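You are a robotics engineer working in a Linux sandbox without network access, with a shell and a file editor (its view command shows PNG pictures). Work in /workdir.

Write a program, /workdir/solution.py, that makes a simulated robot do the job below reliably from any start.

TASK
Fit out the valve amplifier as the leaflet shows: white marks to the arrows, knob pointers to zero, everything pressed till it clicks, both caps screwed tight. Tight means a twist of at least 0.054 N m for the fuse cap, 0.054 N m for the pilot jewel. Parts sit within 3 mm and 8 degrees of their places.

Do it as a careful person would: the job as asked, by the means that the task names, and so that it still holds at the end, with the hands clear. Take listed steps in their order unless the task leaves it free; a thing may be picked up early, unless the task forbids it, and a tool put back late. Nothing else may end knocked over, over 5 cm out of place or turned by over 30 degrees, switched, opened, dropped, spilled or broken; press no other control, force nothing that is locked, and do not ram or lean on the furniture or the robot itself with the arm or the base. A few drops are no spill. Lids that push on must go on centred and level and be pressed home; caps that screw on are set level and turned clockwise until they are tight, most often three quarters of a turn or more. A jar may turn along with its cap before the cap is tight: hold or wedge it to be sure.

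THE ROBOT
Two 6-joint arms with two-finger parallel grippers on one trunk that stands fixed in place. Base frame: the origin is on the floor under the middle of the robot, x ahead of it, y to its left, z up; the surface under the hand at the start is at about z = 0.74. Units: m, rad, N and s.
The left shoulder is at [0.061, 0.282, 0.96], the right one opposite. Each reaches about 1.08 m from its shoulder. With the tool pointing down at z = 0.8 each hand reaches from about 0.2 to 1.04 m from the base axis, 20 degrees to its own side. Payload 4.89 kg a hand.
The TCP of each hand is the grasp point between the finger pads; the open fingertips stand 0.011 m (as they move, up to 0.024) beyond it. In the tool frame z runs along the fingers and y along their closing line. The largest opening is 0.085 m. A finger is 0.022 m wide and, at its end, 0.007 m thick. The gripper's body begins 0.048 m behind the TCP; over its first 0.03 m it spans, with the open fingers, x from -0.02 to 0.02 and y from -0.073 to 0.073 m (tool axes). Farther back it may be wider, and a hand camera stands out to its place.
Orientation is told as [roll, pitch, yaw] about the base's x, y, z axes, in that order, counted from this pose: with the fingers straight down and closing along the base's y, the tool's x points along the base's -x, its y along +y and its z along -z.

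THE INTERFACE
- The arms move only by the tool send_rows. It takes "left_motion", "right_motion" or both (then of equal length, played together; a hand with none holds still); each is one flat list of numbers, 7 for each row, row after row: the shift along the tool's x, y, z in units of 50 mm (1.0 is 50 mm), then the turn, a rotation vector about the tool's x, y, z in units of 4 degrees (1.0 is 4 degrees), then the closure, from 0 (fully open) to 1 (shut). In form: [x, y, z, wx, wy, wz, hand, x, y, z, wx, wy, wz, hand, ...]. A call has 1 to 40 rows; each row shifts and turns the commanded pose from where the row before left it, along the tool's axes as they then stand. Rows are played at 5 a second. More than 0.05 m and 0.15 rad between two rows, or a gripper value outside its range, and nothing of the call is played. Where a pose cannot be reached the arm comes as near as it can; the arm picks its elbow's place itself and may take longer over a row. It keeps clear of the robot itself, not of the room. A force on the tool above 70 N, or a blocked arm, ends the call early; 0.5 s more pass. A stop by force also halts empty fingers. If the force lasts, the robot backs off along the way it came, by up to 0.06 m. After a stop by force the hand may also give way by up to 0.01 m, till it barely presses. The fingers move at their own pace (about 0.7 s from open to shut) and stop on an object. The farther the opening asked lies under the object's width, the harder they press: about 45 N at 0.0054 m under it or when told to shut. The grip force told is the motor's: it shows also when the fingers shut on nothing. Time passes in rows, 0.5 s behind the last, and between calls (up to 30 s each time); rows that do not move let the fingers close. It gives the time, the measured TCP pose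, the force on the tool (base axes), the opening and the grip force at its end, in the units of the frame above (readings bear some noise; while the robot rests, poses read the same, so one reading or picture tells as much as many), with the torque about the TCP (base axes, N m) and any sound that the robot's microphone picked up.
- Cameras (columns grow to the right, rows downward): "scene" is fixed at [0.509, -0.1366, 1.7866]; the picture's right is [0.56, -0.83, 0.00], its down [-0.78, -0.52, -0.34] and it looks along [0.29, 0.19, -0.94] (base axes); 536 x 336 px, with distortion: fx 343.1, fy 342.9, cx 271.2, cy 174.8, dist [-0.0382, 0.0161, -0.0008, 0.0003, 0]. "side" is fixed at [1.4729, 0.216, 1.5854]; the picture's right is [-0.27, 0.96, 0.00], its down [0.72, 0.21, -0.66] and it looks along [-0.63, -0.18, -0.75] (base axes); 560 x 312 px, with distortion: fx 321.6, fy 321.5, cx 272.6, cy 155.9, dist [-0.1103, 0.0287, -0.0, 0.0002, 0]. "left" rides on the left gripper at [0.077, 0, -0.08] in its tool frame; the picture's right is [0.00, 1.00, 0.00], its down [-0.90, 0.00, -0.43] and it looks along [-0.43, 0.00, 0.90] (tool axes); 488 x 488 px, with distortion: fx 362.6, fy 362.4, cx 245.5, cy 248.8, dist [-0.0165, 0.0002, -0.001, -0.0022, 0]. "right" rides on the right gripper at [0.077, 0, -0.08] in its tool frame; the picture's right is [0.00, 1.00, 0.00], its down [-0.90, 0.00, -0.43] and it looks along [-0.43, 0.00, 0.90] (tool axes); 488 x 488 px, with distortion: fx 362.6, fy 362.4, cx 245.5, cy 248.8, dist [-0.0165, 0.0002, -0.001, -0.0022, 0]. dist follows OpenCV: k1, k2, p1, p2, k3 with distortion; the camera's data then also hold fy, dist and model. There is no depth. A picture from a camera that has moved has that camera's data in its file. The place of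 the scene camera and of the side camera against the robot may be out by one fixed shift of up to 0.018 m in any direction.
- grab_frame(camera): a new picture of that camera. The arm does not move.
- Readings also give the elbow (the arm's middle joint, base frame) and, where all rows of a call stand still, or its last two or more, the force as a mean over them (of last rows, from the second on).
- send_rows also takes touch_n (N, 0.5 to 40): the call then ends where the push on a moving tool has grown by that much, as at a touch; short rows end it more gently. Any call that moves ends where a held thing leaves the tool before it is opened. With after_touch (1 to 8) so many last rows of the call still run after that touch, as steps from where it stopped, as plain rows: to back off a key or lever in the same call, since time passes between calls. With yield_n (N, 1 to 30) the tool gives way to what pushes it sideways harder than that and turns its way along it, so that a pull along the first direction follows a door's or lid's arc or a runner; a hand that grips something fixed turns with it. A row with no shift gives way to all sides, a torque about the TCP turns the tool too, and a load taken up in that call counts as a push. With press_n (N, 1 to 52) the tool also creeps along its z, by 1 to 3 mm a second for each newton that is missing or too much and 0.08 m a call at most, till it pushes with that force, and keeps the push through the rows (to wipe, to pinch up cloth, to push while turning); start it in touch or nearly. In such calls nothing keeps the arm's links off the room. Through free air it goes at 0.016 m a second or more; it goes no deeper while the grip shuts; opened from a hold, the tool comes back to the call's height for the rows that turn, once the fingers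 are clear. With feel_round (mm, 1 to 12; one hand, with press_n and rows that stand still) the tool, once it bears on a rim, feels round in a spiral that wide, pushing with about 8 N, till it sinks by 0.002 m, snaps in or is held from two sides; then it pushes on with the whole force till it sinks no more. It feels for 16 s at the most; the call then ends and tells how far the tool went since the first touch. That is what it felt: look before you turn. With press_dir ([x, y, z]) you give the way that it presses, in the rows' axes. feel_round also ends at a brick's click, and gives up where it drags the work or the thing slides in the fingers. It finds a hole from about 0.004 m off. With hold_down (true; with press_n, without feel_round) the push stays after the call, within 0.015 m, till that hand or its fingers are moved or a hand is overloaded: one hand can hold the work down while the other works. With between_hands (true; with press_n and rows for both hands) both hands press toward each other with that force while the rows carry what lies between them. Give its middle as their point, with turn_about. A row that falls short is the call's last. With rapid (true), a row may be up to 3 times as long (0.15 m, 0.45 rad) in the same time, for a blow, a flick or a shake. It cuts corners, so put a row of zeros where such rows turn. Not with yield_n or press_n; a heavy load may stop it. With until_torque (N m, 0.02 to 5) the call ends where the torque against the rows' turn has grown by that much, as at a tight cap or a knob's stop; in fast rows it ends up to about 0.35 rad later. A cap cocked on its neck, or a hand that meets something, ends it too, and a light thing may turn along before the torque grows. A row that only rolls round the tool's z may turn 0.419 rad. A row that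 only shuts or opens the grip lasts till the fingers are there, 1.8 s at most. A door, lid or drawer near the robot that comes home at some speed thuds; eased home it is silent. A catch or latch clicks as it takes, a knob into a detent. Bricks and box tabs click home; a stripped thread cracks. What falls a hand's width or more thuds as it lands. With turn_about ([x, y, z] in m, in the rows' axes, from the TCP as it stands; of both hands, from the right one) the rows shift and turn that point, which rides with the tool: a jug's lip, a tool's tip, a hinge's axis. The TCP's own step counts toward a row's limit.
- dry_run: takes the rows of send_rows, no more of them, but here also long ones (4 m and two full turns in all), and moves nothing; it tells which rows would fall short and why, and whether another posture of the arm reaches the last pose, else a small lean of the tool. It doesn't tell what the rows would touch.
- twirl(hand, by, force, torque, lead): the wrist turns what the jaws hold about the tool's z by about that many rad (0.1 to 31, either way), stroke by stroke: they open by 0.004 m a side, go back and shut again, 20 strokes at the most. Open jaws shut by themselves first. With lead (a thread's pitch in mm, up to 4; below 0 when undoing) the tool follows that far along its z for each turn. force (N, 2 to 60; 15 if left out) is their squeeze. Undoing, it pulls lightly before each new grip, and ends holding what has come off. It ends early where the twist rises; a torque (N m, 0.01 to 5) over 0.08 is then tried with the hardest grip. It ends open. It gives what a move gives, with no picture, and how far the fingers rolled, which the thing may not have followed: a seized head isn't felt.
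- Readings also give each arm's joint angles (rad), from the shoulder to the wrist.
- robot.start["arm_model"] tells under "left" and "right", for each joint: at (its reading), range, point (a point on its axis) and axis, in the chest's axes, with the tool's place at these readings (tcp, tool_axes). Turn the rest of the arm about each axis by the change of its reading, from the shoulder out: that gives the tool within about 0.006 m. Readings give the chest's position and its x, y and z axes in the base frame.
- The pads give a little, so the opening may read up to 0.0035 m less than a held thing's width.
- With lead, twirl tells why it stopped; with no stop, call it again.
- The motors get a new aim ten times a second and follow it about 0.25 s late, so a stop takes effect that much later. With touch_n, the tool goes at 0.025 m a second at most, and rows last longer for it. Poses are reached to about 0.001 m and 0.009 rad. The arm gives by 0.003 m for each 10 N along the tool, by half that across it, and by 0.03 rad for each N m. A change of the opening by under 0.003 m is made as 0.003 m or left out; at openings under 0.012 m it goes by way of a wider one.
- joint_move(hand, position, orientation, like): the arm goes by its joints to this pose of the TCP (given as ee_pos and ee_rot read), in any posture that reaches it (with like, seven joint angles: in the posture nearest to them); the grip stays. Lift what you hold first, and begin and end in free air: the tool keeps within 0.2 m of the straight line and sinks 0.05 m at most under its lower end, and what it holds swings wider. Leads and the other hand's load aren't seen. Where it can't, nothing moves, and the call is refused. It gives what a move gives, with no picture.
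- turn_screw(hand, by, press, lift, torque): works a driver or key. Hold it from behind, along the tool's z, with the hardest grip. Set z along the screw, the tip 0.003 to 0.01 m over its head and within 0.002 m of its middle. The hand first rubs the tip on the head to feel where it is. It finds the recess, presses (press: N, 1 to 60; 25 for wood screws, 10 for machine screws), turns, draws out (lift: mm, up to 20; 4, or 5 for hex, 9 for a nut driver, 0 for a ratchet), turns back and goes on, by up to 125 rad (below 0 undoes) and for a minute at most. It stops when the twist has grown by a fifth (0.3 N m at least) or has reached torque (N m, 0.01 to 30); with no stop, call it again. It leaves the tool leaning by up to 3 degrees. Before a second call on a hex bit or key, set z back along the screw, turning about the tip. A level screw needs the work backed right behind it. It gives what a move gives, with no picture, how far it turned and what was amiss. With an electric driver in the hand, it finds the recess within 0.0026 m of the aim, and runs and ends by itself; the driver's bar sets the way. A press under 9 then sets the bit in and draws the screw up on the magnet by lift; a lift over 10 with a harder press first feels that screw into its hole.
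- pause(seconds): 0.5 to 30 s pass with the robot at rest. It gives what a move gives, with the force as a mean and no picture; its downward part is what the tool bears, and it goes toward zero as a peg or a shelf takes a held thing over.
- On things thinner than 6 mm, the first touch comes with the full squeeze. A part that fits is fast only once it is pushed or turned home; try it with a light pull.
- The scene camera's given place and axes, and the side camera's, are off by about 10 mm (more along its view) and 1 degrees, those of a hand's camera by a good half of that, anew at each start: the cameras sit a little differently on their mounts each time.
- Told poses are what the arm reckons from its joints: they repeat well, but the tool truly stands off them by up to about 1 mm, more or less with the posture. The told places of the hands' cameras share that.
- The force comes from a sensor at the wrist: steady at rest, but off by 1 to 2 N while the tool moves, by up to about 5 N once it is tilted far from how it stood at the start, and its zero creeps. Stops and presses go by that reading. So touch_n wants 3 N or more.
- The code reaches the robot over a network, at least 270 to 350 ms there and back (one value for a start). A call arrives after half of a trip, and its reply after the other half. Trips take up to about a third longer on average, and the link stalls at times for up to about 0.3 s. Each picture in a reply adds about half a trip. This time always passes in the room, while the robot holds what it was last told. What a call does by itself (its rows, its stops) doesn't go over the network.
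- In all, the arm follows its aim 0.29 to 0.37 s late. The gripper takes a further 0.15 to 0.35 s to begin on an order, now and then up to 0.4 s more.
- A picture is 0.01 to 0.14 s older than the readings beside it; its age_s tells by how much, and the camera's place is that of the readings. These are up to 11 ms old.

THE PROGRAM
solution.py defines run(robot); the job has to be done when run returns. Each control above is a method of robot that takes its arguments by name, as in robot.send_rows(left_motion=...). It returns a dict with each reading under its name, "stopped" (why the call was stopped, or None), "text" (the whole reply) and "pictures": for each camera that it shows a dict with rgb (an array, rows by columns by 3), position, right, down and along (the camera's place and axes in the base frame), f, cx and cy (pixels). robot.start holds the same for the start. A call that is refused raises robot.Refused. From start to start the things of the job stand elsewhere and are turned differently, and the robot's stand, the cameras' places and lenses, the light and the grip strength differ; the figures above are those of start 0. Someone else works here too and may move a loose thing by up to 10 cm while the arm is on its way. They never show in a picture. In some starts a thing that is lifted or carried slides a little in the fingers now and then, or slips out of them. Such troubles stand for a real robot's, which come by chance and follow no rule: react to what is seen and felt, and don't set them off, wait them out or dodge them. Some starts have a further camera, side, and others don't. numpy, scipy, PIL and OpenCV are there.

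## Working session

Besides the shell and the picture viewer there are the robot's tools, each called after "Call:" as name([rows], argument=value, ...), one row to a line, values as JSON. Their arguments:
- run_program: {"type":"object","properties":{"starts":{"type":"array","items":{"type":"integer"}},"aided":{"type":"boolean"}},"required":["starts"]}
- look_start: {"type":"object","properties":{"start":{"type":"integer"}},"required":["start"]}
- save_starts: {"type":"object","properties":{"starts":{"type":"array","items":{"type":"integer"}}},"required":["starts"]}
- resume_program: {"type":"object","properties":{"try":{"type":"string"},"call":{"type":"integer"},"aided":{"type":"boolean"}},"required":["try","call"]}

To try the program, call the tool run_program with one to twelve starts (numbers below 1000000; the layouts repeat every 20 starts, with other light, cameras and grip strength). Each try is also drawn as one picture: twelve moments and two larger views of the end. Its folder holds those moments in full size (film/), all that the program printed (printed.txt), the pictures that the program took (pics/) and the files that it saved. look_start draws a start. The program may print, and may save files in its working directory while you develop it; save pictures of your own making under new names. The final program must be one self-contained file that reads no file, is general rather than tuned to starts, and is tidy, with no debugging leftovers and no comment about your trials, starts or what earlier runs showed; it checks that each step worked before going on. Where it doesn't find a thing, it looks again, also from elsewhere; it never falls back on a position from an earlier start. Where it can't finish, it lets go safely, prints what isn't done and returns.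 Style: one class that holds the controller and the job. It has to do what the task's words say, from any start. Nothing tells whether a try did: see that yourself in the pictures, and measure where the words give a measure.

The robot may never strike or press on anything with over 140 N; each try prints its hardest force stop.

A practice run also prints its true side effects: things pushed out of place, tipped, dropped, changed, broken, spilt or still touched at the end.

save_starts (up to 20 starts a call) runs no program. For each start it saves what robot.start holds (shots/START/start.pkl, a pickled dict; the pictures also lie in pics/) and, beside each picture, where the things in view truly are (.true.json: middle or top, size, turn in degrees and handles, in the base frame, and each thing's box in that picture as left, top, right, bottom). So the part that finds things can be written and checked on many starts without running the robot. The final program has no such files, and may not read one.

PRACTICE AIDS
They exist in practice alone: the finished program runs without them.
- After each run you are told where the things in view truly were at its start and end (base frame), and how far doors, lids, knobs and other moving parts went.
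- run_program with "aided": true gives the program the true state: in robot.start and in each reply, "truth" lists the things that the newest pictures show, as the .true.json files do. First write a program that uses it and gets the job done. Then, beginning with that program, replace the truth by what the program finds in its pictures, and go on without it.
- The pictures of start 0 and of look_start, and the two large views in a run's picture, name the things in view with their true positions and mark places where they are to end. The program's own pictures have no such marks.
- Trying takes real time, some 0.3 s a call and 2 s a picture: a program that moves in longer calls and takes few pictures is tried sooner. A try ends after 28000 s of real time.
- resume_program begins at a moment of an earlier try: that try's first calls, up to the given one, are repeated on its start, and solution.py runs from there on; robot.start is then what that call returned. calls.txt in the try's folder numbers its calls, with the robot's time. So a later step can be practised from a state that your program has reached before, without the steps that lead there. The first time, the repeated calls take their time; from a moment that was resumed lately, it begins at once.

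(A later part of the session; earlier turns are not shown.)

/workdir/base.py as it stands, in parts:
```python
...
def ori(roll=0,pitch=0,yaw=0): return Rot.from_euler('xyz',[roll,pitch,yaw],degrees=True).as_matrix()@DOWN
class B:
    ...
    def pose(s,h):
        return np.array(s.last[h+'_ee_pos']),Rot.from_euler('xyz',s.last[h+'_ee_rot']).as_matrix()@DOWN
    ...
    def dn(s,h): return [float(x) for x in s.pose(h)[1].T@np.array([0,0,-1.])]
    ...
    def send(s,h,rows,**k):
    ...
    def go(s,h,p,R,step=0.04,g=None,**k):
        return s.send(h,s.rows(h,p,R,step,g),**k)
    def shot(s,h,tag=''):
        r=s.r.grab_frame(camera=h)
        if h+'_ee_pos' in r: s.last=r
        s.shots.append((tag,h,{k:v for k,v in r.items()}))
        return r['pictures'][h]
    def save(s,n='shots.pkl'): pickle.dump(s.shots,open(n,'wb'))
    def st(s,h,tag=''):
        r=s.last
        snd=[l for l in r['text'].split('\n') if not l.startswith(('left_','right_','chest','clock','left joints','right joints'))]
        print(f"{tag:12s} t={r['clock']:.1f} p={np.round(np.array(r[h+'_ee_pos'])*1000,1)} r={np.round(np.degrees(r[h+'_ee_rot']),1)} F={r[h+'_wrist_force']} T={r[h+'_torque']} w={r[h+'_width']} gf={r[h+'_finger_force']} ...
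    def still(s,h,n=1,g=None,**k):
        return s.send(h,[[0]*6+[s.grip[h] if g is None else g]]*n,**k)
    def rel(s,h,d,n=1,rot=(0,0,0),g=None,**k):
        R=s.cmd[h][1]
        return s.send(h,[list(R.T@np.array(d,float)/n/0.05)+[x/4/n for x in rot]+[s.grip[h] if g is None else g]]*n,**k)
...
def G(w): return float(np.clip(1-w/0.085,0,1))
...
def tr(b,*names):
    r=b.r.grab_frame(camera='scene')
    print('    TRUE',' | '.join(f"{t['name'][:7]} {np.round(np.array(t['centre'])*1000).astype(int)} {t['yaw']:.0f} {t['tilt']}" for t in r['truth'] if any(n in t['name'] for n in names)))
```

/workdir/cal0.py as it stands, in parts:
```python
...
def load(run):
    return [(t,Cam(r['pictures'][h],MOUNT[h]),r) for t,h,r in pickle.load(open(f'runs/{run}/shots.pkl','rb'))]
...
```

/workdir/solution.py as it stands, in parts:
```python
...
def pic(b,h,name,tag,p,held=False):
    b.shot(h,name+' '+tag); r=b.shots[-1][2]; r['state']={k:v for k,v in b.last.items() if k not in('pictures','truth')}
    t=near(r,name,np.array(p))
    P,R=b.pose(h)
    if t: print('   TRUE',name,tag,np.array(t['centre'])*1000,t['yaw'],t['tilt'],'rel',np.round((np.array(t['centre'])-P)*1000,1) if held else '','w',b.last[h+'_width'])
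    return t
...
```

View /workdir/v/a.png

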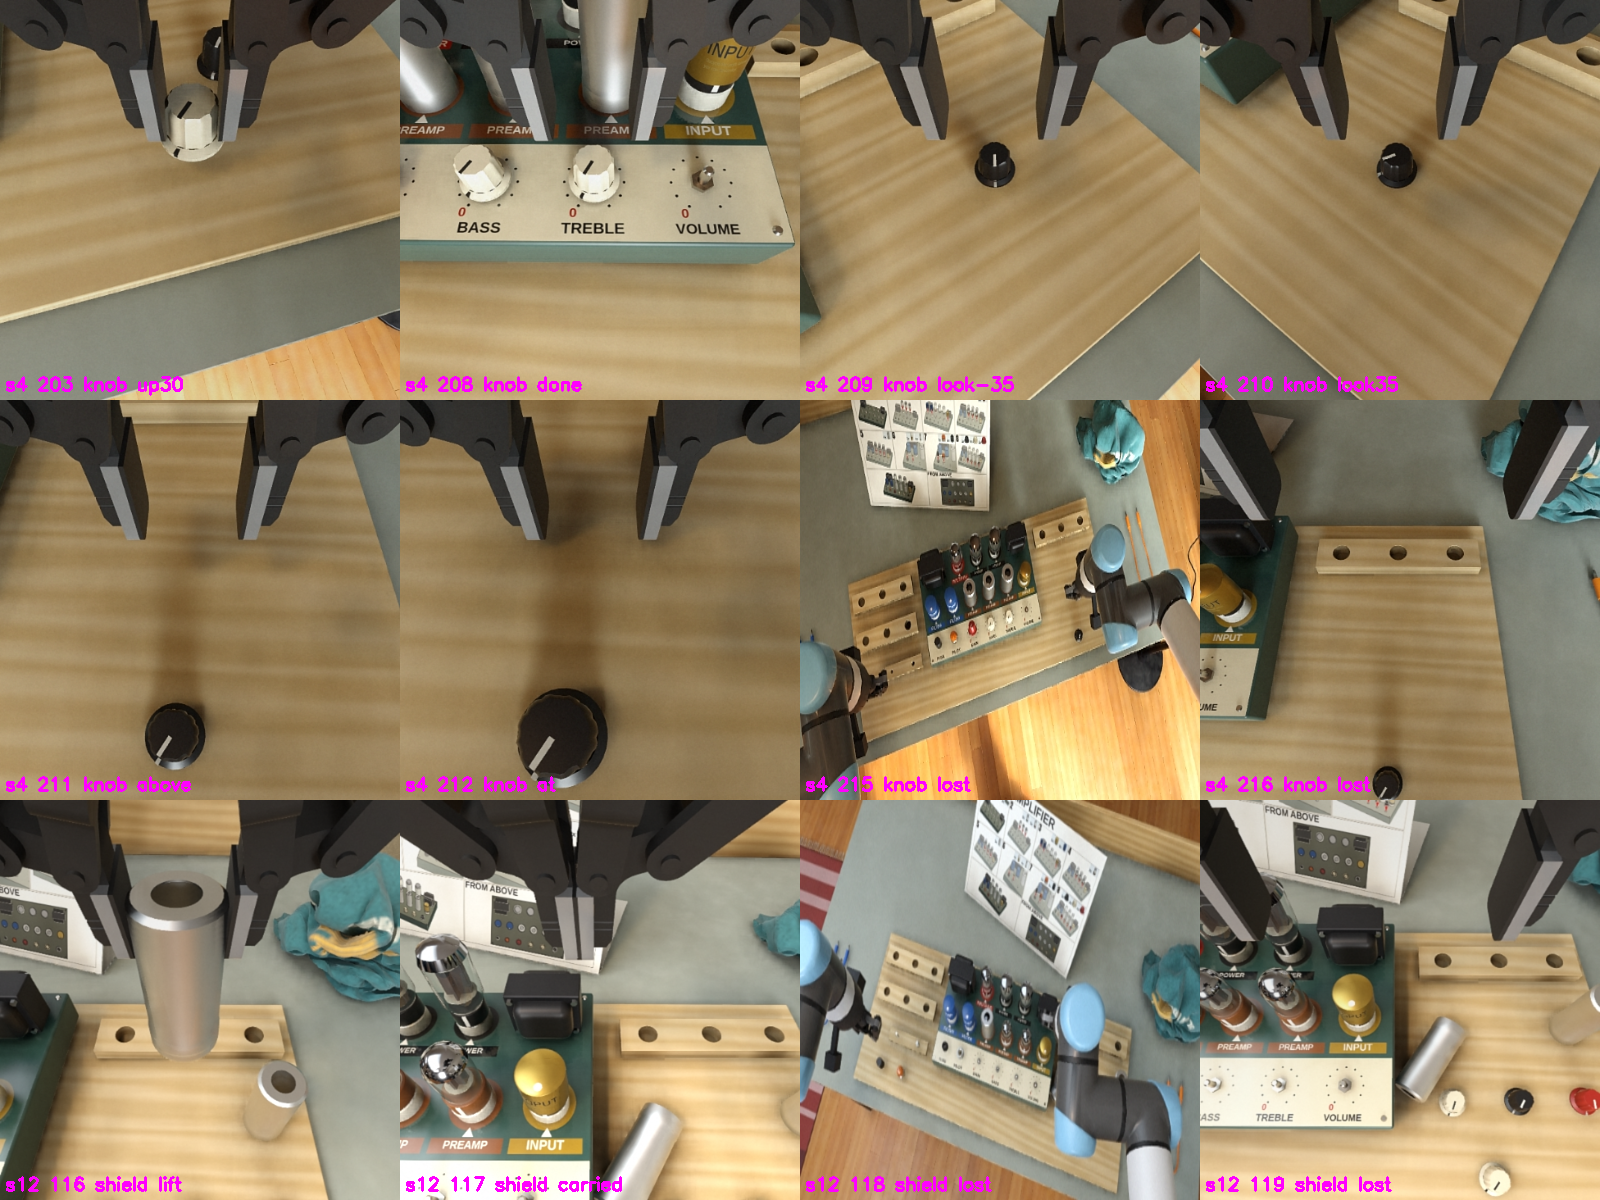

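```bash
cd /workdir; g(){ awk "/^$2 grip/,/$2 done/" runs/011_start$1/log.txt | grep -E '^(over|touch|press|twirl|eased|up )' | sed -e 's/gf=[0-9.]*//' -e 's/stopped in row.*got/TOUCH/' | cut -c1-330; echo; }; g 1 bulb; g 1 mains; g 2 mains;  g 1 jewel; g 1 'fuse cap'; g 4 'fuse cap'; g 7 'fuse cap'; grep -h -A22 '^knob grip' runs/011_start8/log.txt | grep -E '^(over|touch|press|eased|up )' | sed -e 's/gf=[0-9.]*//' -e 's/stopped in row.*got/TOUCH/' | head -14
```

```text
over         t=529.2 p=[769.5 120.4 855.3] r=[ 0.2 -0.2 -0.1] F=[-0.5, 0.4, -0.2] T=[-0.03, -0.09, 0.02] w=0.0104  []
touch        t=532.2 p=[769.9 120.2 846.1] r=[ 0.1 -0.3  0. ] F=[-0.2, 0.0, -0.1] T=[0.02, -0.06, 0.0] w=0.0104  ["TOUCH"]
press4       t=534.7 p=[770.1 120.4 839.9] r=[-0.2  0.  -0.1] F=[-0.9, 0.2, 4.8] T=[0.0, -0.1, 0.01] w=0.0104  []
press8       t=537.2 p=[770.  120.8 839.8] r=[-0.3 -0.1 -0.1] F=[-0.6, -0.4, 8.1] T=[-0.02, -0.11, 0.02] w=0.0104  []
press14      t=539.7 p=[770.4 120.5 838.8] r=[-0.2 -0.3  0. ] F=[-0.1, 1.1, 13.3] T=[-0.03, -0.08, 0.02] w=0.0104  ['heard: snap']
eased        t=541.9 p=[770.4 120.6 838.8] r=[-0.4 -0.1  0. ] F=[1.9, -1.6, 0.1] T=[-0.13, -0.18, 0.02] w=0.0104  []
up           t=544.6 p=[769.5 120.4 878.3] r=[-0.2  0.   0. ] F=[-0.1, 0.5, -0.5] T=[-0.04, -0.03, -0.01] w=0.0188  []

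over         t=569.1 p=[770.4 169.5 865. ] r=[0.  0.2 0.3] F=[-0.9, 0.0, 0.3] T=[0.01, -0.15, 0.0] w=0.0064  []
touch        t=571.8 p=[769.6 169.8 858.5] r=[0.1 0.2 0.3] F=[-1.5, 1.0, 0.7] T=[-0.05, -0.11, 0.01] w=0.0064  ["TOUCH"]
press4       t=574.4 p=[769.3 169.9 858. ] r=[0.1 0.2 0.3] F=[-1.3, 1.0, 1.1] T=[0.03, -0.03, 0.01] w=0.0064  []
press8       t=576.9 p=[769.5 169.9 843.8] r=[0.2 0.3 0.3] F=[-3.5, 2.9, 3.3] T=[0.04, 0.01, 0.01] w=0.0064  []
press14      t=579.4 p=[769.5 169.8 843.7] r=[0.2 0.2 0.3] F=[-6.6, 3.9, 14.2] T=[0.04, 0.04, 0.02] w=0.0064  []
eased        t=581.6 p=[769.6 169.8 843.8] r=[0.2 0.3 0.3] F=[-2.9, 2.4, 0.6] T=[0.05, -0.08, 0.01] w=0.0064  []
up           t=584.4 p=[769.7 169.9 883. ] r=[-0.2 -0.1  0.3] F=[-0.4, 0.4, -0.3] T=[-0.04, -0.07, -0.01] w=0.014  []

over         t=575.1 p=[770.  170.  865.2] r=[ 0.2  0.  -0.1] F=[-0.9, 0.0, -0.1] T=[0.0, -0.13, -0.03] w=0.0064  []
touch        t=579.9 p=[770.  169.8 843.9] r=[ 0.2  0.  -0.1] F=[-1.0, -0.1, 1.0] T=[0.01, -0.16, -0.02] w=0.0064  ["TOUCH"]
press4       t=582.4 p=[770.  170.1 843.9] r=[ 0.1 -0.1 -0.1] F=[-0.9, -0.8, 3.1] T=[-0.03, -0.08, -0.02] w=0.0064  []
press8       t=584.9 p=[770.2 169.9 843.9] r=[ 0.2 -0.1 -0.1] F=[-1.6, 0.2, 7.0] T=[-0.02, -0.07, -0.02] w=0.0064  []
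press14      t=587.4 p=[770.4 169.7 843.8] r=[ 0.2 -0.1 -0.1] F=[-3.3, 0.2, 14.6] T=[0.0, -0.02, -0.02] w=0.0064  []
eased        t=589.5 p=[770.2 170.1 843.9] r=[ 0.1  0.  -0.1] F=[-0.7, -2.4, 1.1] T=[-0.11, -0.17, -0.01] w=0.0064  []
up           t=592.7 p=[770.2 169.9 884.5] r=[ 0.1 -0.1 -0.1] F=[-0.4, 0.0, 0.6] T=[-0.04, -0.08, -0.03] w=0.0141  []

over         t=610.2 p=[770.4 119.7 861.8] r=[ 0.   0.1 -0.3] F=[-0.1, 0.5, -0.2] T=[-0.06, -0.03, 0.01] w=0.0216  []
touch        t=615.6 p=[770.  120.3 834. ] r=[ 0.1  0.1 -0.3] F=[0.1, 0.7, 0.6] T=[-0.04, -0.03, 0.01] w=0.0216  ["TOUCH"]
press4       t=618.1 p=[770.  120.2 834. ] r=[ 0.1  0.1 -0.3] F=[-1.2, 0.7, 4.7] T=[0.02, -0.02, 0.01] w=0.0216  []
twirl        t=648.7 p=[769.5 120.5 832.9] r=[  0.5   0.4 -98.4] F=[-0.5, 0.4, -0.5] T=[-0.04, -0.09, 0.0] w=0.0324  ['fingers rolled: 7.994', 'strokes: 4']
twirl        t=675.3 p=[769.6 120.5 832. ] r=[   0.8    0.2 -110.8] F=[-0.3, 0.8, -0.1] T=[-0.1, -0.07, -0.01] w=0.0332  ['fingers rolled: 3.473', 'strokes: 3', 'stopped: the twist at the wrist rose to the torque asked for']
up           t=676.7 p=[769.3 120.5 872.4] r=[   0.8    0.2 -110.8] F=[-0.5, 0.3, -0.7] T=[-0.03, -0.1, -0.01] w=0.0332  []

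over         t=704.7 p=[770.1 169.7 872.1] r=[0.2 0.1 0.1] F=[-0.4, 0.1, 0.1] T=[0.0, -0.08, 0.01] w=0.0184  []
touch        t=710.4 p=[768.9 170.3 841.4] r=[0.1 0.2 0. ] F=[-2.0, 0.3, -1.1] T=[-0.01, 0.07, -0.01] w=0.0184  ["TOUCH"]
press4       t=713.0 p=[769.1 170.3 841.3] r=[0.1 0.3 0.1] F=[-6.0, 1.0, 4.2] T=[-0.04, 0.12, 0.01] w=0.0184  []
twirl        t=743.6 p=[769.9 170.4 839.5] r=[  0.   -0.3 -98.1] F=[-0.3, -0.3, -0.1] T=[0.04, -0.08, 0.0] w=0.028  ['fingers rolled: 7.994', 'strokes: 4']
twirl        t=778.5 p=[769.8 170.5 839. ] r=[0.  0.1 1.4] F=[-0.2, -0.2, -0.2] T=[0.03, -0.05, 0.0] w=0.0284  ['fingers rolled: 4.224', 'strokes: 4', 'stopped: the twist at the wrist rose to the torque asked for']
up           t=779.8 p=[769.4 170.5 879.4] r=[0.  0.1 1.4] F=[-0.4, -0.2, -0.6] T=[0.02, -0.08, -0.01] w=0.0284  []

over         t=756.7 p=[769.9 170.  871.8] r=[-0.2 -0.2 -0.2] F=[-0.5, 0.1, 0.3] T=[-0.01, -0.07, 0.02] w=0.0185  []
touch        t=762.3 p=[770.2 169.9 844.7] r=[-0.2 -0.2 -0.1] F=[-0.7, 0.1, 0.6] T=[0.0, -0.08, 0.01] w=0.0185  ["TOUCH"]
press4       t=764.9 p=[770.3 169.9 844.6] r=[-0.2 -0.3 -0.1] F=[-0.9, 0.2, 4.5] T=[0.01, -0.03, 0.02] w=0.0185  []
twirl        t=795.9 p=[769.8 170.5 841.6] r=[  0.   -0.4 -99.1] F=[0.0, -1.0, -0.3] T=[0.14, 0.01, -0.01] w=0.028  ['fingers rolled: 7.994', 'strokes: 4']
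twirl        t=832.4 p=[769.5 170.2 839.9] r=[ -0.2  -0.4 -58.4] F=[-0.4, -0.8, 0.4] T=[0.11, -0.05, 0.0] w=0.0283  ['fingers rolled: 6.353', 'strokes: 4', 'stopped: the twist at the wrist rose to the torque asked for']
up           t=833.8 p=[769.3 170.1 880.1] r=[ -0.2  -0.4 -58.4] F=[0.2, -0.2, 0.3] T=[0.03, 0.04, -0.01] w=0.0283  []

over         t=721.0 p=[770.2 171.1 872.2] r=[0.2 0.2 0. ] F=[0.0, -0.1, 0.1] T=[0.03, 0.0, -0.04] w=0.0184  []
touch        t=726.5 p=[770.1 170.7 843.8] r=[0.2 0.2 0. ] F=[0.0, 0.2, 1.0] T=[-0.05, 0.02, -0.01] w=0.0184  ["TOUCH"]
press4       t=729.1 p=[770.2 170.8 843.8] r=[0.2 0.2 0. ] F=[-0.7, 0.9, 4.6] T=[-0.1, 0.04, -0.01] w=0.0184  []
twirl        t=759.5 p=[769.9 169.8 840. ] r=[ -0.3   0.4 -98.4] F=[0.0, 0.2, -0.2] T=[-0.01, 0.01, -0.02] w=0.0281  ['fingers rolled: 7.994', 'strokes: 4']
twirl        t=794.4 p=[768.9 169.7 839.4] r=[ 0.5  0.5 16.2] F=[-0.2, -0.1, -0.2] T=[0.01, -0.02, -0.03] w=0.0284  ['fingers rolled: 5.044', 'strokes: 4', 'stopped: the twist at the wrist rose to the torque asked for']
up           t=795.7 p=[768.8 169.8 879. ] r=[ 0.5  0.5 16.2] F=[0.2, 0.5, -0.4] T=[-0.07, 0.04, -0.02] w=0.0284  []

over         t=832.9 p=[769.7  59.9 846.9] r=[-0.2  0.   0.2] F=[-0.1, -0.3, 0.4] T=[0.06, -0.01, 0.01] w=0.0216  []
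touch        t=835.5 p=[769.6  60.1 841.6] r=[-0.2  0.   0.2] F=[-0.4, -0.7, 1.2] T=[0.1, 0.0, 0.01] w=0.0216  ["TOUCH"]
press4       t=838.1 p=[769.5  60.1 841.5] r=[-0.2  0.   0.2] F=[-1.0, -1.1, 4.3] T=[0.07, 0.03, 0.01] w=0.0216  []
press8       t=840.7 p=[769.4  60.2 841.3] r=[-0.1  0.   0.2] F=[-1.5, -1.4, 7.7] T=[0.07, 0.08, 0.01] w=0.0216  []
press22      t=843.4 p=[769.8  60.1 835.8] r=[-0.1 -0.3  0.2] F=[-5.2, -3.3, 21.7] T=[-0.02, 0.08, 0.01] w=0.0216  []
eased        t=845.6 p=[769.8  60.2 835.7] r=[-0.2 -0.2  0.1] F=[-0.1, -0.6, 0.5] T=[0.06, -0.06, 0.01] w=0.0216  []
up           t=848.6 p=[770.1  60.1 875.7] r=[-0.1 -0.2  0.1] F=[0.1, -0.3, -0.7] T=[0.03, 0.01, -0.01] w=0.0304  []
over         t=874.4 p=[769.8   0.1 847. ] r=[-0.1  0.2  0. ] F=[0.1, -0.4, 0.2] T=[0.06, 0.0, 0.0] w=0.0216  []
touch        t=877.3 p=[770.1   0.1 839.5] r=[-0.1  0.2  0. ] F=[0.2, -0.3, 1.0] T=[0.05, 0.06, 0.0] w=0.0216  ["TOUCH"]
press4       t=879.9 p=[770.1   0.1 839.5] r=[-0.1  0.2  0. ] F=[-0.9, -0.8, 4.1] T=[0.05, 0.05, 0.01] w=0.0216  []
press8       t=882.5 p=[770.    0.1 839.4] r=[-0.1  0.2  0. ] F=[-1.4, -1.3, 8.0] T=[0.04, 0.14, 0.01] w=0.0216  []
press22      t=885.1 p=[770.1   0.1 829.9] r=[-0.1  0.2  0. ] F=[-2.5, -1.6, 8.1] T=[0.04, 0.03, 0.01] w=0.0216  []
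eased        t=887.4 p=[770.4  -0.  831.2] r=[-0.1  0.2  0. ] F=[0.3, 0.0, 1.4] T=[0.01, -0.02, 0.0] w=0.0216  []
up           t=890.4 p=[770.3   0.2 870.4] r=[-0.1  0.2  0. ] F=[0.0, -0.3, -0.3] T=[0.05, -0.01, -0.01] w=0.0304  []
```

```bash
cd /workdir; python - <<'EOF' > starts_key.py
import pickle
print('KEYS=',{round(pickle.load(open(f'shots/{s}/start.pkl','rb'))['left_ee_pos'][0]*1e4):s for s in range(20)})
EOF
cat starts_key.py; cat > x8.py <<'EOF'
LOG=open('log.txt','w')
import builtins
def print(*a): builtins.print(*a,file=LOG); LOG.flush()
def exact(b,h,p,R,tol=0.0003,n=6,log=False):
    p=np.array(p,float); b.go(h,p,R)
    for i in range(n):
        P,Q=b.pose(h); e=p-P; er=Rot.from_matrix(R@Q.T).as_rotvec()
        if log: print('   err',i,e*1000,np.degrees(er))
        if np.linalg.norm(e[:2])<tol: break
        c,C=b.cmd[h]; b.go(h,c+e*0.8,C)
    b.cmd[h]=(b.cmd[h][0]*0+p,R)
def pick(b,h,src,yaw,w,tilt,lift):
    src=np.array(src); R=ori(0,-tilt,yaw)
    b.go(h,[min(src[0],0.86),src[1],max(0.97,b.pose(h)[0][2])],R,0.048,G(w+0.014))
    exact(b,h,src+[0,0,0.04],R); exact(b,h,src,R); b.still(h,1,g=1); b.st(h,'grip'); off=src-b.pose(h)[0]
    b.rel(h,[0,0,0.03],2); b.go(h,[min(src[0],0.87),src[1],src[2]+lift],R); return off
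def letgo(b,h,w,name):
    b.still(h,4,press_n=1,press_dir=b.dn(h)); b.still(h,1,g=G(w+0.008)); b.rel(h,[0,0,0.04],2); b.cmd[h]=b.pose(h); b.shot(h,'done'); tr(b,name); b.rel(h,[-0.03,0,0.04],2)
def feel(b,h,name,src,yaw,w,tilt,dst,dz,hover,off,lift=0.1,dyaw=0,force=22,fr=4,via=None,rel=True):
    print('=====',name,off,dyaw,force,fr)
    o=pick(b,h,src,yaw,w,tilt,lift); R=ori(0,-tilt,dyaw); z=src[2]+dz
    if via: b.go(h,via,R)
    b.go(h,[dst[0]-0.03*(tilt>0),dst[1],max(z+hover+0.02,src[2]+lift)],R)
    exact(b,h,[dst[0]+off[0]/1000-o[0],dst[1]+off[1]/1000-o[1],z+hover],R); b.st(h,'over'); tr(b,name)
    b.rel(h,[0,0,-hover-0.004],20,touch_n=3); b.st(h,'touch'); print('   above seat %.1f'%((b.pose(h)[0][2]-z)*1000))
    if fr: b.still(h,8,press_n=force,press_dir=b.dn(h),feel_round=fr); b.st(h,'feel'); print('   above seat %.1f'%((b.pose(h)[0][2]-z)*1000)); tr(b,name)
    for i in range(3):
        if 'snap' in b.last['text']: break
        b.still(h,8,press_n=force,press_dir=b.dn(h)); b.st(h,'press'); print('   above seat %.1f'%((b.pose(h)[0][2]-z)*1000))
    b.shot(h,'pressed'); tr(b,name)
    if rel: letgo(b,h,w,name)
def probe(b,h,w,name):
    b.still(h,4,press_n=1,press_dir=b.dn(h)); b.st(h,'eased')
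    for k in range(3):
        c,C=b.cmd[h]; b.go(h,c,Rot.from_euler('z',-3,degrees=True).as_matrix()@C); b.st(h,'turn'); tr(b,name)
    for k in range(10):
        b.rel(h,[0,0,0.0015]); b.st(h,'pull')
        if abs(b.last[h+'_wrist_force'][2])>35: break
    tr(b,name)
    for i in range(3):
        b.still(h,8,press_n=22,press_dir=b.dn(h)); b.st(h,'press')
        if 'snap' in b.last['text']: break
    letgo(b,h,w,name)
def run(robot):
    b=B(robot); v=KEYS[round(robot.start['left_ee_pos'][0]*1e4)]
    for hh,sg in (('left',1),('right',-1)): b.go(hh,[0.7,0.33*sg,1.03],ori(),0.048)
    CAN1=('can',(0.84,0.265,0.82),-11,0.034,15,(0.838,0.11),0.046,0.022); CAN2=('can',(0.84,0.405,0.82),-22,0.034,15,(0.838,0.17),0.046,0.022)
    INP=('input',(0.84,0.335,0.808),-6,0.034,15,(0.838,0.05),0.046,0.022)
    POW=('power',(0.925,0.265,0.841),15,0.036,30,(0.918,-0.05),0.046,0.022)
    PRE=('preamp',(0.925,-0.225,0.824),-5,0.029,12,(0.838,0.05),0.046,0.022)
    BULB=('bulb',(0.758,0.265,0.790),0,0.011,0,(0.77,0.12),0.0485,0.02); FUSE=('mains',(0.758,0.335,0.795),0,0.0063,0,(0.77,0.17),0.0485,0.024)
    KN=[('knob',s,y,0.022,0,(0.77,d),0.0515,0.018) for s,y,d in (((0.76,-0.365,0.779),25,0.06),((0.76,-0.225,0.779),8,0.0),((0.69,-0.26,0.779),-15,-0.06),((0.76,-0.295,0.779),0,-0.12))]
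    h='left'
    try:
        if v==0:
            for R,p in ((ori(),[0.77,0.12,0.9]),(ori(0,-15,0),[0.838,0.11,0.9])):
                b.go(h,p,R)
                for d in np.eye(3):
                    s=[]
                    for k in [1]*6+[-1]*12+[1]*6:
                        b.rel(h,d*0.00025*k); s.append(b.pose(h)[0]@d-np.dot(p,d))
                    print(d,np.round(np.array(s)*1000,1))
                for k in range(6):
                    q=np.array(p)+np.random.default_rng(k).uniform(-0.03,0.03,3); exact(b,h,q,R,0.0002,log=True); print()
                b.last=robot.pause(seconds=1); b.st(h,'pause'); pic=b.shot(h); P,Q=b.pose(h); print(Q.T@(pic['position']-P))
        if v==1:
            feel(b,h,*CAN1,(2.5,0)); feel(b,h,*CAN2,(0,3)); feel(b,h,*INP,(-2.5,2.5)); feel(b,h,*POW,(2.5,-1),0.16,via=(0.85,0.12,0.995))
        if v==2:
            feel(b,h,*CAN1,(0,0),dyaw=15,fr=0); feel(b,h,*CAN2,(0,0),dyaw=25,fr=0); feel(b,h,*INP,(0,0),dyaw=10,fr=0,rel=False); probe(b,h,0.034,'input')
        if v in (4,6,7):
            o={4:0.6,6:1.2,7:2.2}[v]
            feel(b,h,*BULB,(o,0),force=14,fr=3); feel(b,h,*FUSE,(o,0),force=14 if v!=4 else 30,fr=3)
            b.go(h,[0.7,0.33,1.0],ori()); h='right'
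            feel(b,h,*KN[0],(o,0),fr=3); feel(b,h,*KN[1],(0,o),fr=3)
        if v==8:
            h='right'; feel(b,h,*KN[0],(0,0),dyaw=10,fr=0,rel=False); probe(b,h,0.022,'red'); feel(b,h,*KN[1],(0,0),dyaw=25,fr=0)
        if v==10:
            h='right'; feel(b,h,*PRE,(-2.5,0),0.11,via=(0.79,-0.2,0.95)); feel(b,h,'shield',(0.84,-0.225,0.83),0,0.036,15,(0.838,0.05),0.048,0.09,(3,1),0.15)
        if v==11:
            for name,src,w,dst,dz,off in (('jewel',(0.69,0.30,0.777),0.022,(0.77,0.12),0.057,(1.5,0)),('fuse cap',(0.69,0.37,0.780),0.019,(0.77,0.17),0.061,(0,1.5))):
                feel(b,h,name,src,0,w,0,dst,dz,0.025,off,force=4,fr=0,rel=False)
                for k in range(3):
                    b.last=b.r.twirl(hand=h,by=8,force=15,torque=0.07,lead=1.5); b.st(h,'twirl'); b.cmd[h]=b.pose(h); tr(b,name)
                    if 'twist' in b.last['text']: break
                b.still(h,1,g=1); b.st(h,'grip')
                for k in range(16):
                    b.send(h,[[0,0,0,0,0,0.5,1]]*1+[[0]*6+[1]]*2); b.st(h,'turn')
                    if k%4==3: tr(b,name)
                    if abs(b.last[h+'_torque'][2])>0.3: break
                b.still(h,1,g=G(w+0.01)); b.rel(h,[0,0,0.04],2)
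    finally: b.save()
EOF
cat base.py starts_key.py x8.py > solution.py
```

```text
KEYS= {6651: 0, 5729: 1, 5222: 2, 5378: 3, 5819: 4, 5791: 5, 5465: 6, 5949: 7, 5834: 8, 5296: 9, 5470: 10, 5347: 11, 5397: 12, 5685: 13, 5264: 14, 6474: 15, 6291: 16, 5390: 17, 5387: 18, 5198: 19}
```

Call:
run_program(starts=[0,1,2,4,6,7,8,10,11], aided=true)

```text
start 0: the program ran to its end; ended at 284 s after 228 calls; force stops 0; side effects: none; picture: runs/012_start0/film.png
truly, at the start (base frame, m): mains fuse middle [0.758, 0.335, 0.765], turned -90.0 degrees; rectifier valve middle [0.925, 0.405, 0.802], turned -75.0 degrees; power valve middle [0.925, 0.265, 0.802], turned -75.0 degrees; power valve middle [0.925, 0.335, 0.802], turned -89.0 degrees; can capacitor middle [0.84, 0.265, 0.787], turned -101.0 degrees; can capacitor middle [0.84, 0.405, 0.787], turned -112.0 degrees; input transformer middle [0.84, 0.335, 0.78], turned -96.0 degrees; preamp valve middle [0.925, -0.225, 0.791], turned -95.0 degrees; preamp valve middle [0.925, -0.295, 0.791], turned -113.0 degrees; preamp valve middle [0.925, -0.365, 0.791], turned -113.0 degrees; valve shield middle [0.84, -0.225, 0.791], turned -90.0 degrees; valve shield middle [0.84, -0.295, 0.791], turned -90.0 degrees; valve shield middle [0.84, -0.365, 0.791], turned -90.0 degrees; pilot bulb middle [0.758, 0.265, 0.763], turned -90.0 degrees; fuse cap middle [0.69, 0.37, 0.762], turned -90.0 degrees; pilot jewel middle [0.69, 0.3, 0.764], turned -90.0 degrees
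truly, at the end (base frame, m): rectifier valve middle [0.925, 0.405, 0.802], turned -75.0 degrees; power valve middle [0.925, 0.265, 0.802], turned -75.0 degrees; power valve middle [0.925, 0.335, 0.802], turned -89.0 degrees; can capacitor middle [0.84, 0.265, 0.787], turned -101.0 degrees; can capacitor middle [0.84, 0.405, 0.787], turned -112.0 degrees; input transformer middle [0.84, 0.335, 0.78], turned -96.0 degrees; preamp valve middle [0.925, -0.225, 0.791], turned -95.0 degrees; preamp valve middle [0.925, -0.295, 0.791], turned -113.0 degrees; preamp valve middle [0.925, -0.365, 0.791], turned -113.0 degrees; valve shield middle [0.84, -0.225, 0.791], turned -90.0 degrees; valve shield middle [0.84, -0.295, 0.791], turned -90.0 degrees; valve shield middle [0.84, -0.365, 0.791], turned -90.0 degrees; fuse cap middle [0.69, 0.37, 0.762], turned -90.0 degrees; pilot jewel middle [0.69, 0.3, 0.764], turned -90.0 degrees; red pointer knob middle [0.76, -0.365, 0.759], turned -65.0 degrees; cream pointer knob middle [0.76, -0.225, 0.759], turned -82.0 degrees

start 1: the program ran to its end; ended at 183 s after 130 calls; force stops 0; side effects: none; picture: runs/012_start1/film.png
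truly, at the start (base frame, m): mains fuse middle [0.758, 0.335, 0.765], turned -90.0 degrees; rectifier valve middle [0.925, 0.405, 0.802], turned -75.0 degrees; power valve middle [0.925, 0.265, 0.802], turned -75.0 degrees; power valve middle [0.925, 0.335, 0.802], turned -89.0 degrees; can capacitor middle [0.84, 0.265, 0.787], turned -101.0 degrees; can capacitor middle [0.84, 0.405, 0.787], turned -112.0 degrees; input transformer middle [0.84, 0.335, 0.78], turned -96.0 degrees; preamp valve middle [0.925, -0.225, 0.791], turned -95.0 degrees; preamp valve middle [0.925, -0.295, 0.791], turned -113.0 degrees; preamp valve middle [0.925, -0.365, 0.791], turned -113.0 degrees; valve shield middle [0.84, -0.225, 0.791], turned -90.0 degrees; valve shield middle [0.84, -0.295, 0.791], turned -90.0 degrees; valve shield middle [0.84, -0.365, 0.791], turned -90.0 degrees; pilot bulb middle [0.758, 0.265, 0.763], turned -90.0 degrees; fuse cap middle [0.69, 0.37, 0.762], turned -90.0 degrees; pilot jewel middle [0.69, 0.3, 0.764], turned -90.0 degrees
truly, at the end (base frame, m): rectifier valve middle [0.925, 0.405, 0.802], turned -75.0 degrees; power valve middle [0.918, -0.051, 0.849], turned -90.0 degrees; power valve middle [0.925, 0.335, 0.802], turned -89.0 degrees; can capacitor middle [0.838, 0.11, 0.836], turned -89.0 degrees; can capacitor middle [0.852, 0.15, 0.834], turned -123.0 degrees; input transformer middle [0.838, 0.05, 0.826], turned -91.0 degrees; preamp valve middle [0.925, -0.225, 0.791], turned -95.0 degrees; preamp valve middle [0.925, -0.295, 0.791], turned -113.0 degrees; preamp valve middle [0.925, -0.365, 0.791], turned -113.0 degrees; valve shield middle [0.84, -0.225, 0.791], turned -90.0 degrees; valve shield middle [0.84, -0.295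, 0.791], turned -90.0 degrees; valve shield middle [0.84, -0.365, 0.791], turned -90.0 degrees; fuse cap middle [0.69, 0.37, 0.762], turned -90.0 degrees; pilot jewel middle [0.69, 0.3, 0.764], turned -90.0 degrees; red pointer knob middle [0.76, -0.365, 0.759], turned -65.0 degrees; cream pointer knob middle [0.76, -0.225, 0.759], turned -82.0 degrees

start 2: the program ran to its end; ended at 148 s after 108 calls; force stops 0; side effects: none; picture: runs/012_start2/film.png
truly, at the start (base frame, m): mains fuse middle [0.758, 0.335, 0.765], turned -90.0 degrees; rectifier valve middle [0.925, 0.405, 0.802], turned -75.0 degrees; power valve middle [0.925, 0.265, 0.802], turned -75.0 degrees; power valve middle [0.925, 0.335, 0.802], turned -89.0 degrees; can capacitor middle [0.84, 0.265, 0.787], turned -101.0 degrees; can capacitor middle [0.84, 0.405, 0.787], turned -112.0 degrees; input transformer middle [0.84, 0.335, 0.78], turned -96.0 degrees; preamp valve middle [0.925, -0.225, 0.791], turned -95.0 degrees; preamp valve middle [0.925, -0.295, 0.791], turned -113.0 degrees; preamp valve middle [0.925, -0.365, 0.791], turned -113.0 degrees; valve shield middle [0.84, -0.225, 0.791], turned -90.0 degrees; valve shield middle [0.84, -0.295, 0.791], turned -90.0 degrees; valve shield middle [0.84, -0.365, 0.791], turned -90.0 degrees; pilot bulb middle [0.758, 0.265, 0.763], turned -90.0 degrees; fuse cap middle [0.69, 0.37, 0.762], turned -90.0 degrees; pilot jewel middle [0.69, 0.3, 0.764], turned -90.0 degrees
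truly, at the end (base frame, m): rectifier valve middle [0.925, 0.405, 0.802], turned -75.0 degrees; power valve middle [0.925, 0.265, 0.802], turned -75.0 degrees; power valve middle [0.925, 0.335, 0.802], turned -89.0 degrees; can capacitor middle [0.853, 0.116, 0.838], turned -74.0 degrees; can capacitor middle [0.853, 0.17, 0.838], turned -89.0 degrees; input transformer middle [0.838, 0.05, 0.826], turned -88.0 degrees; preamp valve middle [0.925, -0.225, 0.791], turned -95.0 degrees; preamp valve middle [0.925, -0.295, 0.791], turned -113.0 degrees; preamp valve middle [0.925, -0.365, 0.791], turned -113.0 degrees; valve shield middle [0.84, -0.225, 0.791], turned -90.0 degrees; valve shield middle [0.84, -0.295, 0.791], turned -90.0 degrees; valve shield middle [0.84, -0.365, 0.791], turned -90.0 degrees; fuse cap middle [0.69, 0.37, 0.762], turned -90.0 degrees; pilot jewel middle [0.69, 0.3, 0.764], turned -90.0 degrees; red pointer knob middle [0.76, -0.365, 0.759], turned -65.0 degrees; cream pointer knob middle [0.76, -0.225, 0.759], turned -82.0 degrees

start 4: the program ran to its end; ended at 195 s after 136 calls; force stops 0; side effects: none; picture: runs/012_start4/film.png
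truly, at the start (base frame, m): mains fuse middle [0.758, 0.335, 0.765], turned -90.0 degrees; rectifier valve middle [0.925, 0.405, 0.802], turned -75.0 degrees; power valve middle [0.925, 0.265, 0.802], turned -75.0 degrees; power valve middle [0.925, 0.335, 0.802], turned -89.0 degrees; can capacitor middle [0.84, 0.265, 0.787], turned -101.0 degrees; can capacitor middle [0.84, 0.405, 0.787], turned -112.0 degrees; input transformer middle [0.84, 0.335, 0.78], turned -96.0 degrees; preamp valve middle [0.925, -0.225, 0.791], turned -95.0 degrees; preamp valve middle [0.925, -0.295, 0.791], turned -113.0 degrees; preamp valve middle [0.925, -0.365, 0.791], turned -113.0 degrees; valve shield middle [0.84, -0.225, 0.791], turned -90.0 degrees; valve shield middle [0.84, -0.295, 0.791], turned -90.0 degrees; valve shield middle [0.84, -0.365, 0.791], turned -90.0 degrees; pilot bulb middle [0.758, 0.265, 0.763], turned -90.0 degrees; fuse cap middle [0.69, 0.37, 0.762], turned -90.0 degrees; pilot jewel middle [0.69, 0.3, 0.764], turned -90.0 degrees
truly, at the end (base frame, m): mains fuse middle [0.769, 0.17, 0.813], turned -90.0 degrees; rectifier valve middle [0.925, 0.405, 0.802], turned -75.0 degrees; power valve middle [0.925, 0.265, 0.802], turned -75.0 degrees; power valve middle [0.925, 0.335, 0.802], turned -89.0 degrees; can capacitor middle [0.84, 0.265, 0.787], turned -101.0 degrees; can capacitor middle [0.84, 0.405, 0.787], turned -112.0 degrees; input transformer middle [0.84, 0.335, 0.78], turned -96.0 degrees; preamp valve middle [0.925, -0.225, 0.791], turned -95.0 degrees; preamp valve middle [0.925, -0.295, 0.791], turned -113.0 degrees; preamp valve middle [0.925, -0.365, 0.791], turned -113.0 degrees; valve shield middle [0.84, -0.225,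 0.791], turned -90.0 degrees; valve shield middle [0.84, -0.295, 0.791], turned -90.0 degrees; valve shield middle [0.84, -0.365, 0.791], turned -90.0 degrees; pilot bulb middle [0.769, 0.12, 0.812], turned -90.0 degrees; fuse cap middle [0.69, 0.37, 0.762], turned -90.0 degrees; pilot jewel middle [0.69, 0.3, 0.764], turned -90.0 degrees

start 6: the program ran to its end; ended at 194 s after 137 calls; force stops 0; side effects: none; picture: runs/012_start6/film.png
truly, at the start (base frame, m): mains fuse middle [0.758, 0.335, 0.765], turned -90.0 degrees; rectifier valve middle [0.925, 0.405, 0.802], turned -75.0 degrees; power valve middle [0.925, 0.265, 0.802], turned -75.0 degrees; power valve middle [0.925, 0.335, 0.802], turned -89.0 degrees; can capacitor middle [0.84, 0.265, 0.787], turned -101.0 degrees; can capacitor middle [0.84, 0.405, 0.787], turned -112.0 degrees; input transformer middle [0.84, 0.335, 0.78], turned -96.0 degrees; preamp valve middle [0.925, -0.225, 0.791], turned -95.0 degrees; preamp valve middle [0.925, -0.295, 0.791], turned -113.0 degrees; preamp valve middle [0.925, -0.365, 0.791], turned -113.0 degrees; valve shield middle [0.84, -0.225, 0.791], turned -90.0 degrees; valve shield middle [0.84, -0.295, 0.791], turned -90.0 degrees; valve shield middle [0.84, -0.365, 0.791], turned -90.0 degrees; pilot bulb middle [0.758, 0.265, 0.763], turned -90.0 degrees; fuse cap middle [0.69, 0.37, 0.762], turned -90.0 degrees; pilot jewel middle [0.69, 0.3, 0.764], turned -90.0 degrees
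truly, at the end (base frame, m): mains fuse middle [0.77, 0.17, 0.813], turned -90.0 degrees; rectifier valve middle [0.925, 0.405, 0.802], turned -75.0 degrees; power valve middle [0.925, 0.265, 0.802], turned -75.0 degrees; power valve middle [0.925, 0.335, 0.802], turned -89.0 degrees; can capacitor middle [0.84, 0.265, 0.787], turned -101.0 degrees; can capacitor middle [0.84, 0.405, 0.787], turned -112.0 degrees; input transformer middle [0.84, 0.335, 0.78], turned -96.0 degrees; preamp valve middle [0.925, -0.225, 0.791], turned -95.0 degrees; preamp valve middle [0.925, -0.295, 0.791], turned -113.0 degrees; preamp valve middle [0.925, -0.365, 0.791], turned -113.0 degrees; valve shield middle [0.84, -0.225, 0.791], turned -90.0 degrees; valve shield middle [0.84, -0.295, 0.791], turned -90.0 degrees; valve shield middle [0.84, -0.365, 0.791], turned -90.0 degrees; pilot bulb middle [0.769, 0.12, 0.812], turned -90.0 degrees; fuse cap middle [0.69, 0.37, 0.762], turned -90.0 degrees; pilot jewel middle [0.69, 0.3, 0.764], turned -90.0 degrees

start 7: the program ran to its end; ended at 190 s after 136 calls; force stops 0; side effects: none; picture: runs/012_start7/film.png
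truly, at the start (base frame, m): mains fuse middle [0.758, 0.335, 0.765], turned -90.0 degrees; rectifier valve middle [0.925, 0.405, 0.802], turned -75.0 degrees; power valve middle [0.925, 0.265, 0.802], turned -75.0 degrees; power valve middle [0.925, 0.335, 0.802], turned -89.0 degrees; can capacitor middle [0.84, 0.265, 0.787], turned -101.0 degrees; can capacitor middle [0.84, 0.405, 0.787], turned -112.0 degrees; input transformer middle [0.84, 0.335, 0.78], turned -96.0 degrees; preamp valve middle [0.925, -0.225, 0.791], turned -95.0 degrees; preamp valve middle [0.925, -0.295, 0.791], turned -113.0 degrees; preamp valve middle [0.925, -0.365, 0.791], turned -113.0 degrees; valve shield middle [0.84, -0.225, 0.791], turned -90.0 degrees; valve shield middle [0.84, -0.295, 0.791], turned -90.0 degrees; valve shield middle [0.84, -0.365, 0.791], turned -90.0 degrees; pilot bulb middle [0.758, 0.265, 0.763], turned -90.0 degrees; fuse cap middle [0.69, 0.37, 0.762], turned -90.0 degrees; pilot jewel middle [0.69, 0.3, 0.764], turned -90.0 degrees
truly, at the end (base frame, m): mains fuse middle [0.769, 0.17, 0.813], turned -90.0 degrees; rectifier valve middle [0.925, 0.405, 0.802], turned -75.0 degrees; power valve middle [0.925, 0.265, 0.802], turned -75.0 degrees; power valve middle [0.925, 0.335, 0.802], turned -89.0 degrees; can capacitor middle [0.84, 0.265, 0.787], turned -101.0 degrees; can capacitor middle [0.84, 0.405, 0.787], turned -112.0 degrees; input transformer middle [0.84, 0.335, 0.78], turned -96.0 degrees; preamp valve middle [0.925, -0.225, 0.791], turned -95.0 degrees; preamp valve middle [0.925, -0.295, 0.791], turned -113.0 degrees; preamp valve middle [0.925, -0.365, 0.791], turned -113.0 degrees; valve shield middle [0.84, -0.225,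 0.791], turned -90.0 degrees; valve shield middle [0.84, -0.295, 0.791], turned -90.0 degrees; valve shield middle [0.84, -0.365, 0.791], turned -90.0 degrees; pilot bulb middle [0.769, 0.12, 0.812], turned -90.0 degrees; fuse cap middle [0.69, 0.37, 0.762], turned -90.0 degrees; pilot jewel middle [0.69, 0.3, 0.764], turned -90.0 degrees

start 8: the program ran to its end; ended at 121 s after 84 calls; force stops 0; side effects: none; picture: runs/012_start8/film.png
truly, at the start (base frame, m): mains fuse middle [0.758, 0.335, 0.765], turned -90.0 degrees; rectifier valve middle [0.925, 0.405, 0.802], turned -75.0 degrees; power valve middle [0.925, 0.265, 0.802], turned -75.0 degrees; power valve middle [0.925, 0.335, 0.802], turned -89.0 degrees; can capacitor middle [0.84, 0.265, 0.787], turned -101.0 degrees; can capacitor middle [0.84, 0.405, 0.787], turned -112.0 degrees; input transformer middle [0.84, 0.335, 0.78], turned -96.0 degrees; preamp valve middle [0.925, -0.225, 0.791], turned -95.0 degrees; preamp valve middle [0.925, -0.295, 0.791], turned -113.0 degrees; preamp valve middle [0.925, -0.365, 0.791], turned -113.0 degrees; valve shield middle [0.84, -0.225, 0.791], turned -90.0 degrees; valve shield middle [0.84, -0.295, 0.791], turned -90.0 degrees; valve shield middle [0.84, -0.365, 0.791], turned -90.0 degrees; pilot bulb middle [0.758, 0.265, 0.763], turned -90.0 degrees; fuse cap middle [0.69, 0.37, 0.762], turned -90.0 degrees; pilot jewel middle [0.69, 0.3, 0.764], turned -90.0 degrees
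truly, at the end (base frame, m): mains fuse middle [0.758, 0.335, 0.765], turned -90.0 degrees; rectifier valve middle [0.925, 0.405, 0.802], turned -75.0 degrees; power valve middle [0.925, 0.265, 0.802], turned -75.0 degrees; power valve middle [0.925, 0.335, 0.802], turned -89.0 degrees; can capacitor middle [0.84, 0.265, 0.787], turned -101.0 degrees; can capacitor middle [0.84, 0.405, 0.787], turned -112.0 degrees; input transformer middle [0.84, 0.335, 0.78], turned -96.0 degrees; preamp valve middle [0.925, -0.225, 0.791], turned -95.0 degrees; preamp valve middle [0.925, -0.295, 0.791], turned -113.0 degrees; preamp valve middle [0.925, -0.365, 0.791], turned -113.0 degrees; valve shield middle [0.84, -0.225, 0.791], turned -90.0 degrees; valve shield middle [0.84, -0.295, 0.791], turned -90.0 degrees; valve shield middle [0.84, -0.365, 0.791], turned -90.0 degrees; pilot bulb middle [0.758, 0.265, 0.763], turned -90.0 degrees; fuse cap middle [0.69, 0.37, 0.762], turned -90.0 degrees; pilot jewel middle [0.69, 0.3, 0.764], turned -90.0 degrees

start 10: the program ran to its end; ended at 94 s after 57 calls; force stops 0; side effects: none; picture: runs/012_start10/film.png
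truly, at the start (base frame, m): rectifier valve middle [0.925, 0.405, 0.802], turned -75.0 degrees; power valve middle [0.925, 0.265, 0.802], turned -75.0 degrees; power valve middle [0.925, 0.335, 0.802], turned -89.0 degrees; can capacitor middle [0.84, 0.265, 0.787], turned -101.0 degrees; can capacitor middle [0.84, 0.405, 0.787], turned -112.0 degrees; input transformer middle [0.84, 0.335, 0.78], turned -96.0 degrees; preamp valve middle [0.925, -0.225, 0.791], turned -95.0 degrees; preamp valve middle [0.925, -0.295, 0.791], turned -113.0 degrees; preamp valve middle [0.925, -0.365, 0.791], turned -113.0 degrees; valve shield middle [0.84, -0.225, 0.791], turned -90.0 degrees; valve shield middle [0.84, -0.295, 0.791], turned -90.0 degrees; valve shield middle [0.84, -0.365, 0.791], turned -90.0 degrees; pilot bulb middle [0.758, 0.265, 0.763], turned -90.0 degrees; fuse cap middle [0.69, 0.37, 0.762], turned -90.0 degrees; pilot jewel middle [0.69, 0.3, 0.764], turned -90.0 degrees; red pointer knob middle [0.76, -0.365, 0.759], turned -65.0 degrees
truly, at the end (base frame, m): rectifier valve middle [0.925, 0.405, 0.802], turned -75.0 degrees; power valve middle [0.925, 0.265, 0.802], turned -75.0 degrees; power valve middle [0.925, 0.335, 0.802], turned -89.0 degrees; can capacitor middle [0.84, 0.265, 0.787], turned -101.0 degrees; can capacitor middle [0.84, 0.405, 0.787], turned -112.0 degrees; input transformer middle [0.84, 0.335, 0.78], turned -96.0 degrees; preamp valve middle [0.838, 0.05, 0.837], turned -88.0 degrees; preamp valve middle [0.925, -0.295, 0.791], turned -113.0 degrees; preamp valve middle [0.925, -0.365, 0.791], turned -113.0 degrees; valve shield middle [0.837, 0.05, 0.84], turned -90.0 degrees; valve shield middle [0.84, -0.295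, 0.791], turned -90.0 degrees; valve shield middle [0.84, -0.365, 0.791], turned -90.0 degrees; pilot bulb middle [0.758, 0.265, 0.763], turned -90.0 degrees; fuse cap middle [0.69, 0.37, 0.762], turned -90.0 degrees; pilot jewel middle [0.69, 0.3, 0.764], turned -90.0 degrees; red pointer knob middle [0.76, -0.365, 0.759], turned -65.0 degrees

start 11: the program ran to its end; ended at 234 s after 97 calls; force stops 0; side effects: none; picture: runs/012_start11/film.png
truly, at the start (base frame, m): mains fuse middle [0.758, 0.335, 0.765], turned -90.0 degrees; rectifier valve middle [0.925, 0.405, 0.802], turned -75.0 degrees; power valve middle [0.925, 0.265, 0.802], turned -75.0 degrees; power valve middle [0.925, 0.335, 0.802], turned -89.0 degrees; can capacitor middle [0.84, 0.265, 0.787], turned -101.0 degrees; can capacitor middle [0.84, 0.405, 0.787], turned -112.0 degrees; input transformer middle [0.84, 0.335, 0.78], turned -96.0 degrees; preamp valve middle [0.925, -0.225, 0.791], turned -95.0 degrees; preamp valve middle [0.925, -0.295, 0.791], turned -113.0 degrees; preamp valve middle [0.925, -0.365, 0.791], turned -113.0 degrees; valve shield middle [0.84, -0.225, 0.791], turned -90.0 degrees; valve shield middle [0.84, -0.295, 0.791], turned -90.0 degrees; valve shield middle [0.84, -0.365, 0.791], turned -90.0 degrees; pilot bulb middle [0.758, 0.265, 0.763], turned -90.0 degrees; fuse cap middle [0.69, 0.37, 0.762], turned -90.0 degrees; pilot jewel middle [0.69, 0.3, 0.764], turned -90.0 degrees
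truly, at the end (base frame, m): rectifier valve middle [0.925, 0.405, 0.802], turned -75.0 degrees; power valve middle [0.925, 0.265, 0.802], turned -75.0 degrees; power valve middle [0.925, 0.335, 0.802], turned -89.0 degrees; can capacitor middle [0.84, 0.265, 0.787], turned -101.0 degrees; can capacitor middle [0.84, 0.405, 0.787], turned -112.0 degrees; input transformer middle [0.84, 0.335, 0.78], turned -96.0 degrees; preamp valve middle [0.925, -0.225, 0.791], turned -95.0 degrees; preamp valve middle [0.925, -0.295, 0.791], turned -113.0 degrees; preamp valve middle [0.925, -0.365, 0.791], turned -113.0 degrees; valve shield middle [0.84, -0.225, 0.791], turned -90.0 degrees; valve shield middle [0.84, -0.295, 0.791], turned -90.0 degrees; valve shield middle [0.84, -0.365, 0.791], turned -90.0 degrees; pilot bulb middle [0.758, 0.265, 0.763], turned -90.0 degrees; fuse cap middle [0.769, 0.17, 0.821], turned -134.0 degrees; pilot jewel middle [0.809, 0.156, 0.808], turned -126.0 degrees; red pointer knob middle [0.76, -0.365, 0.759], turned -65.0 degrees
```

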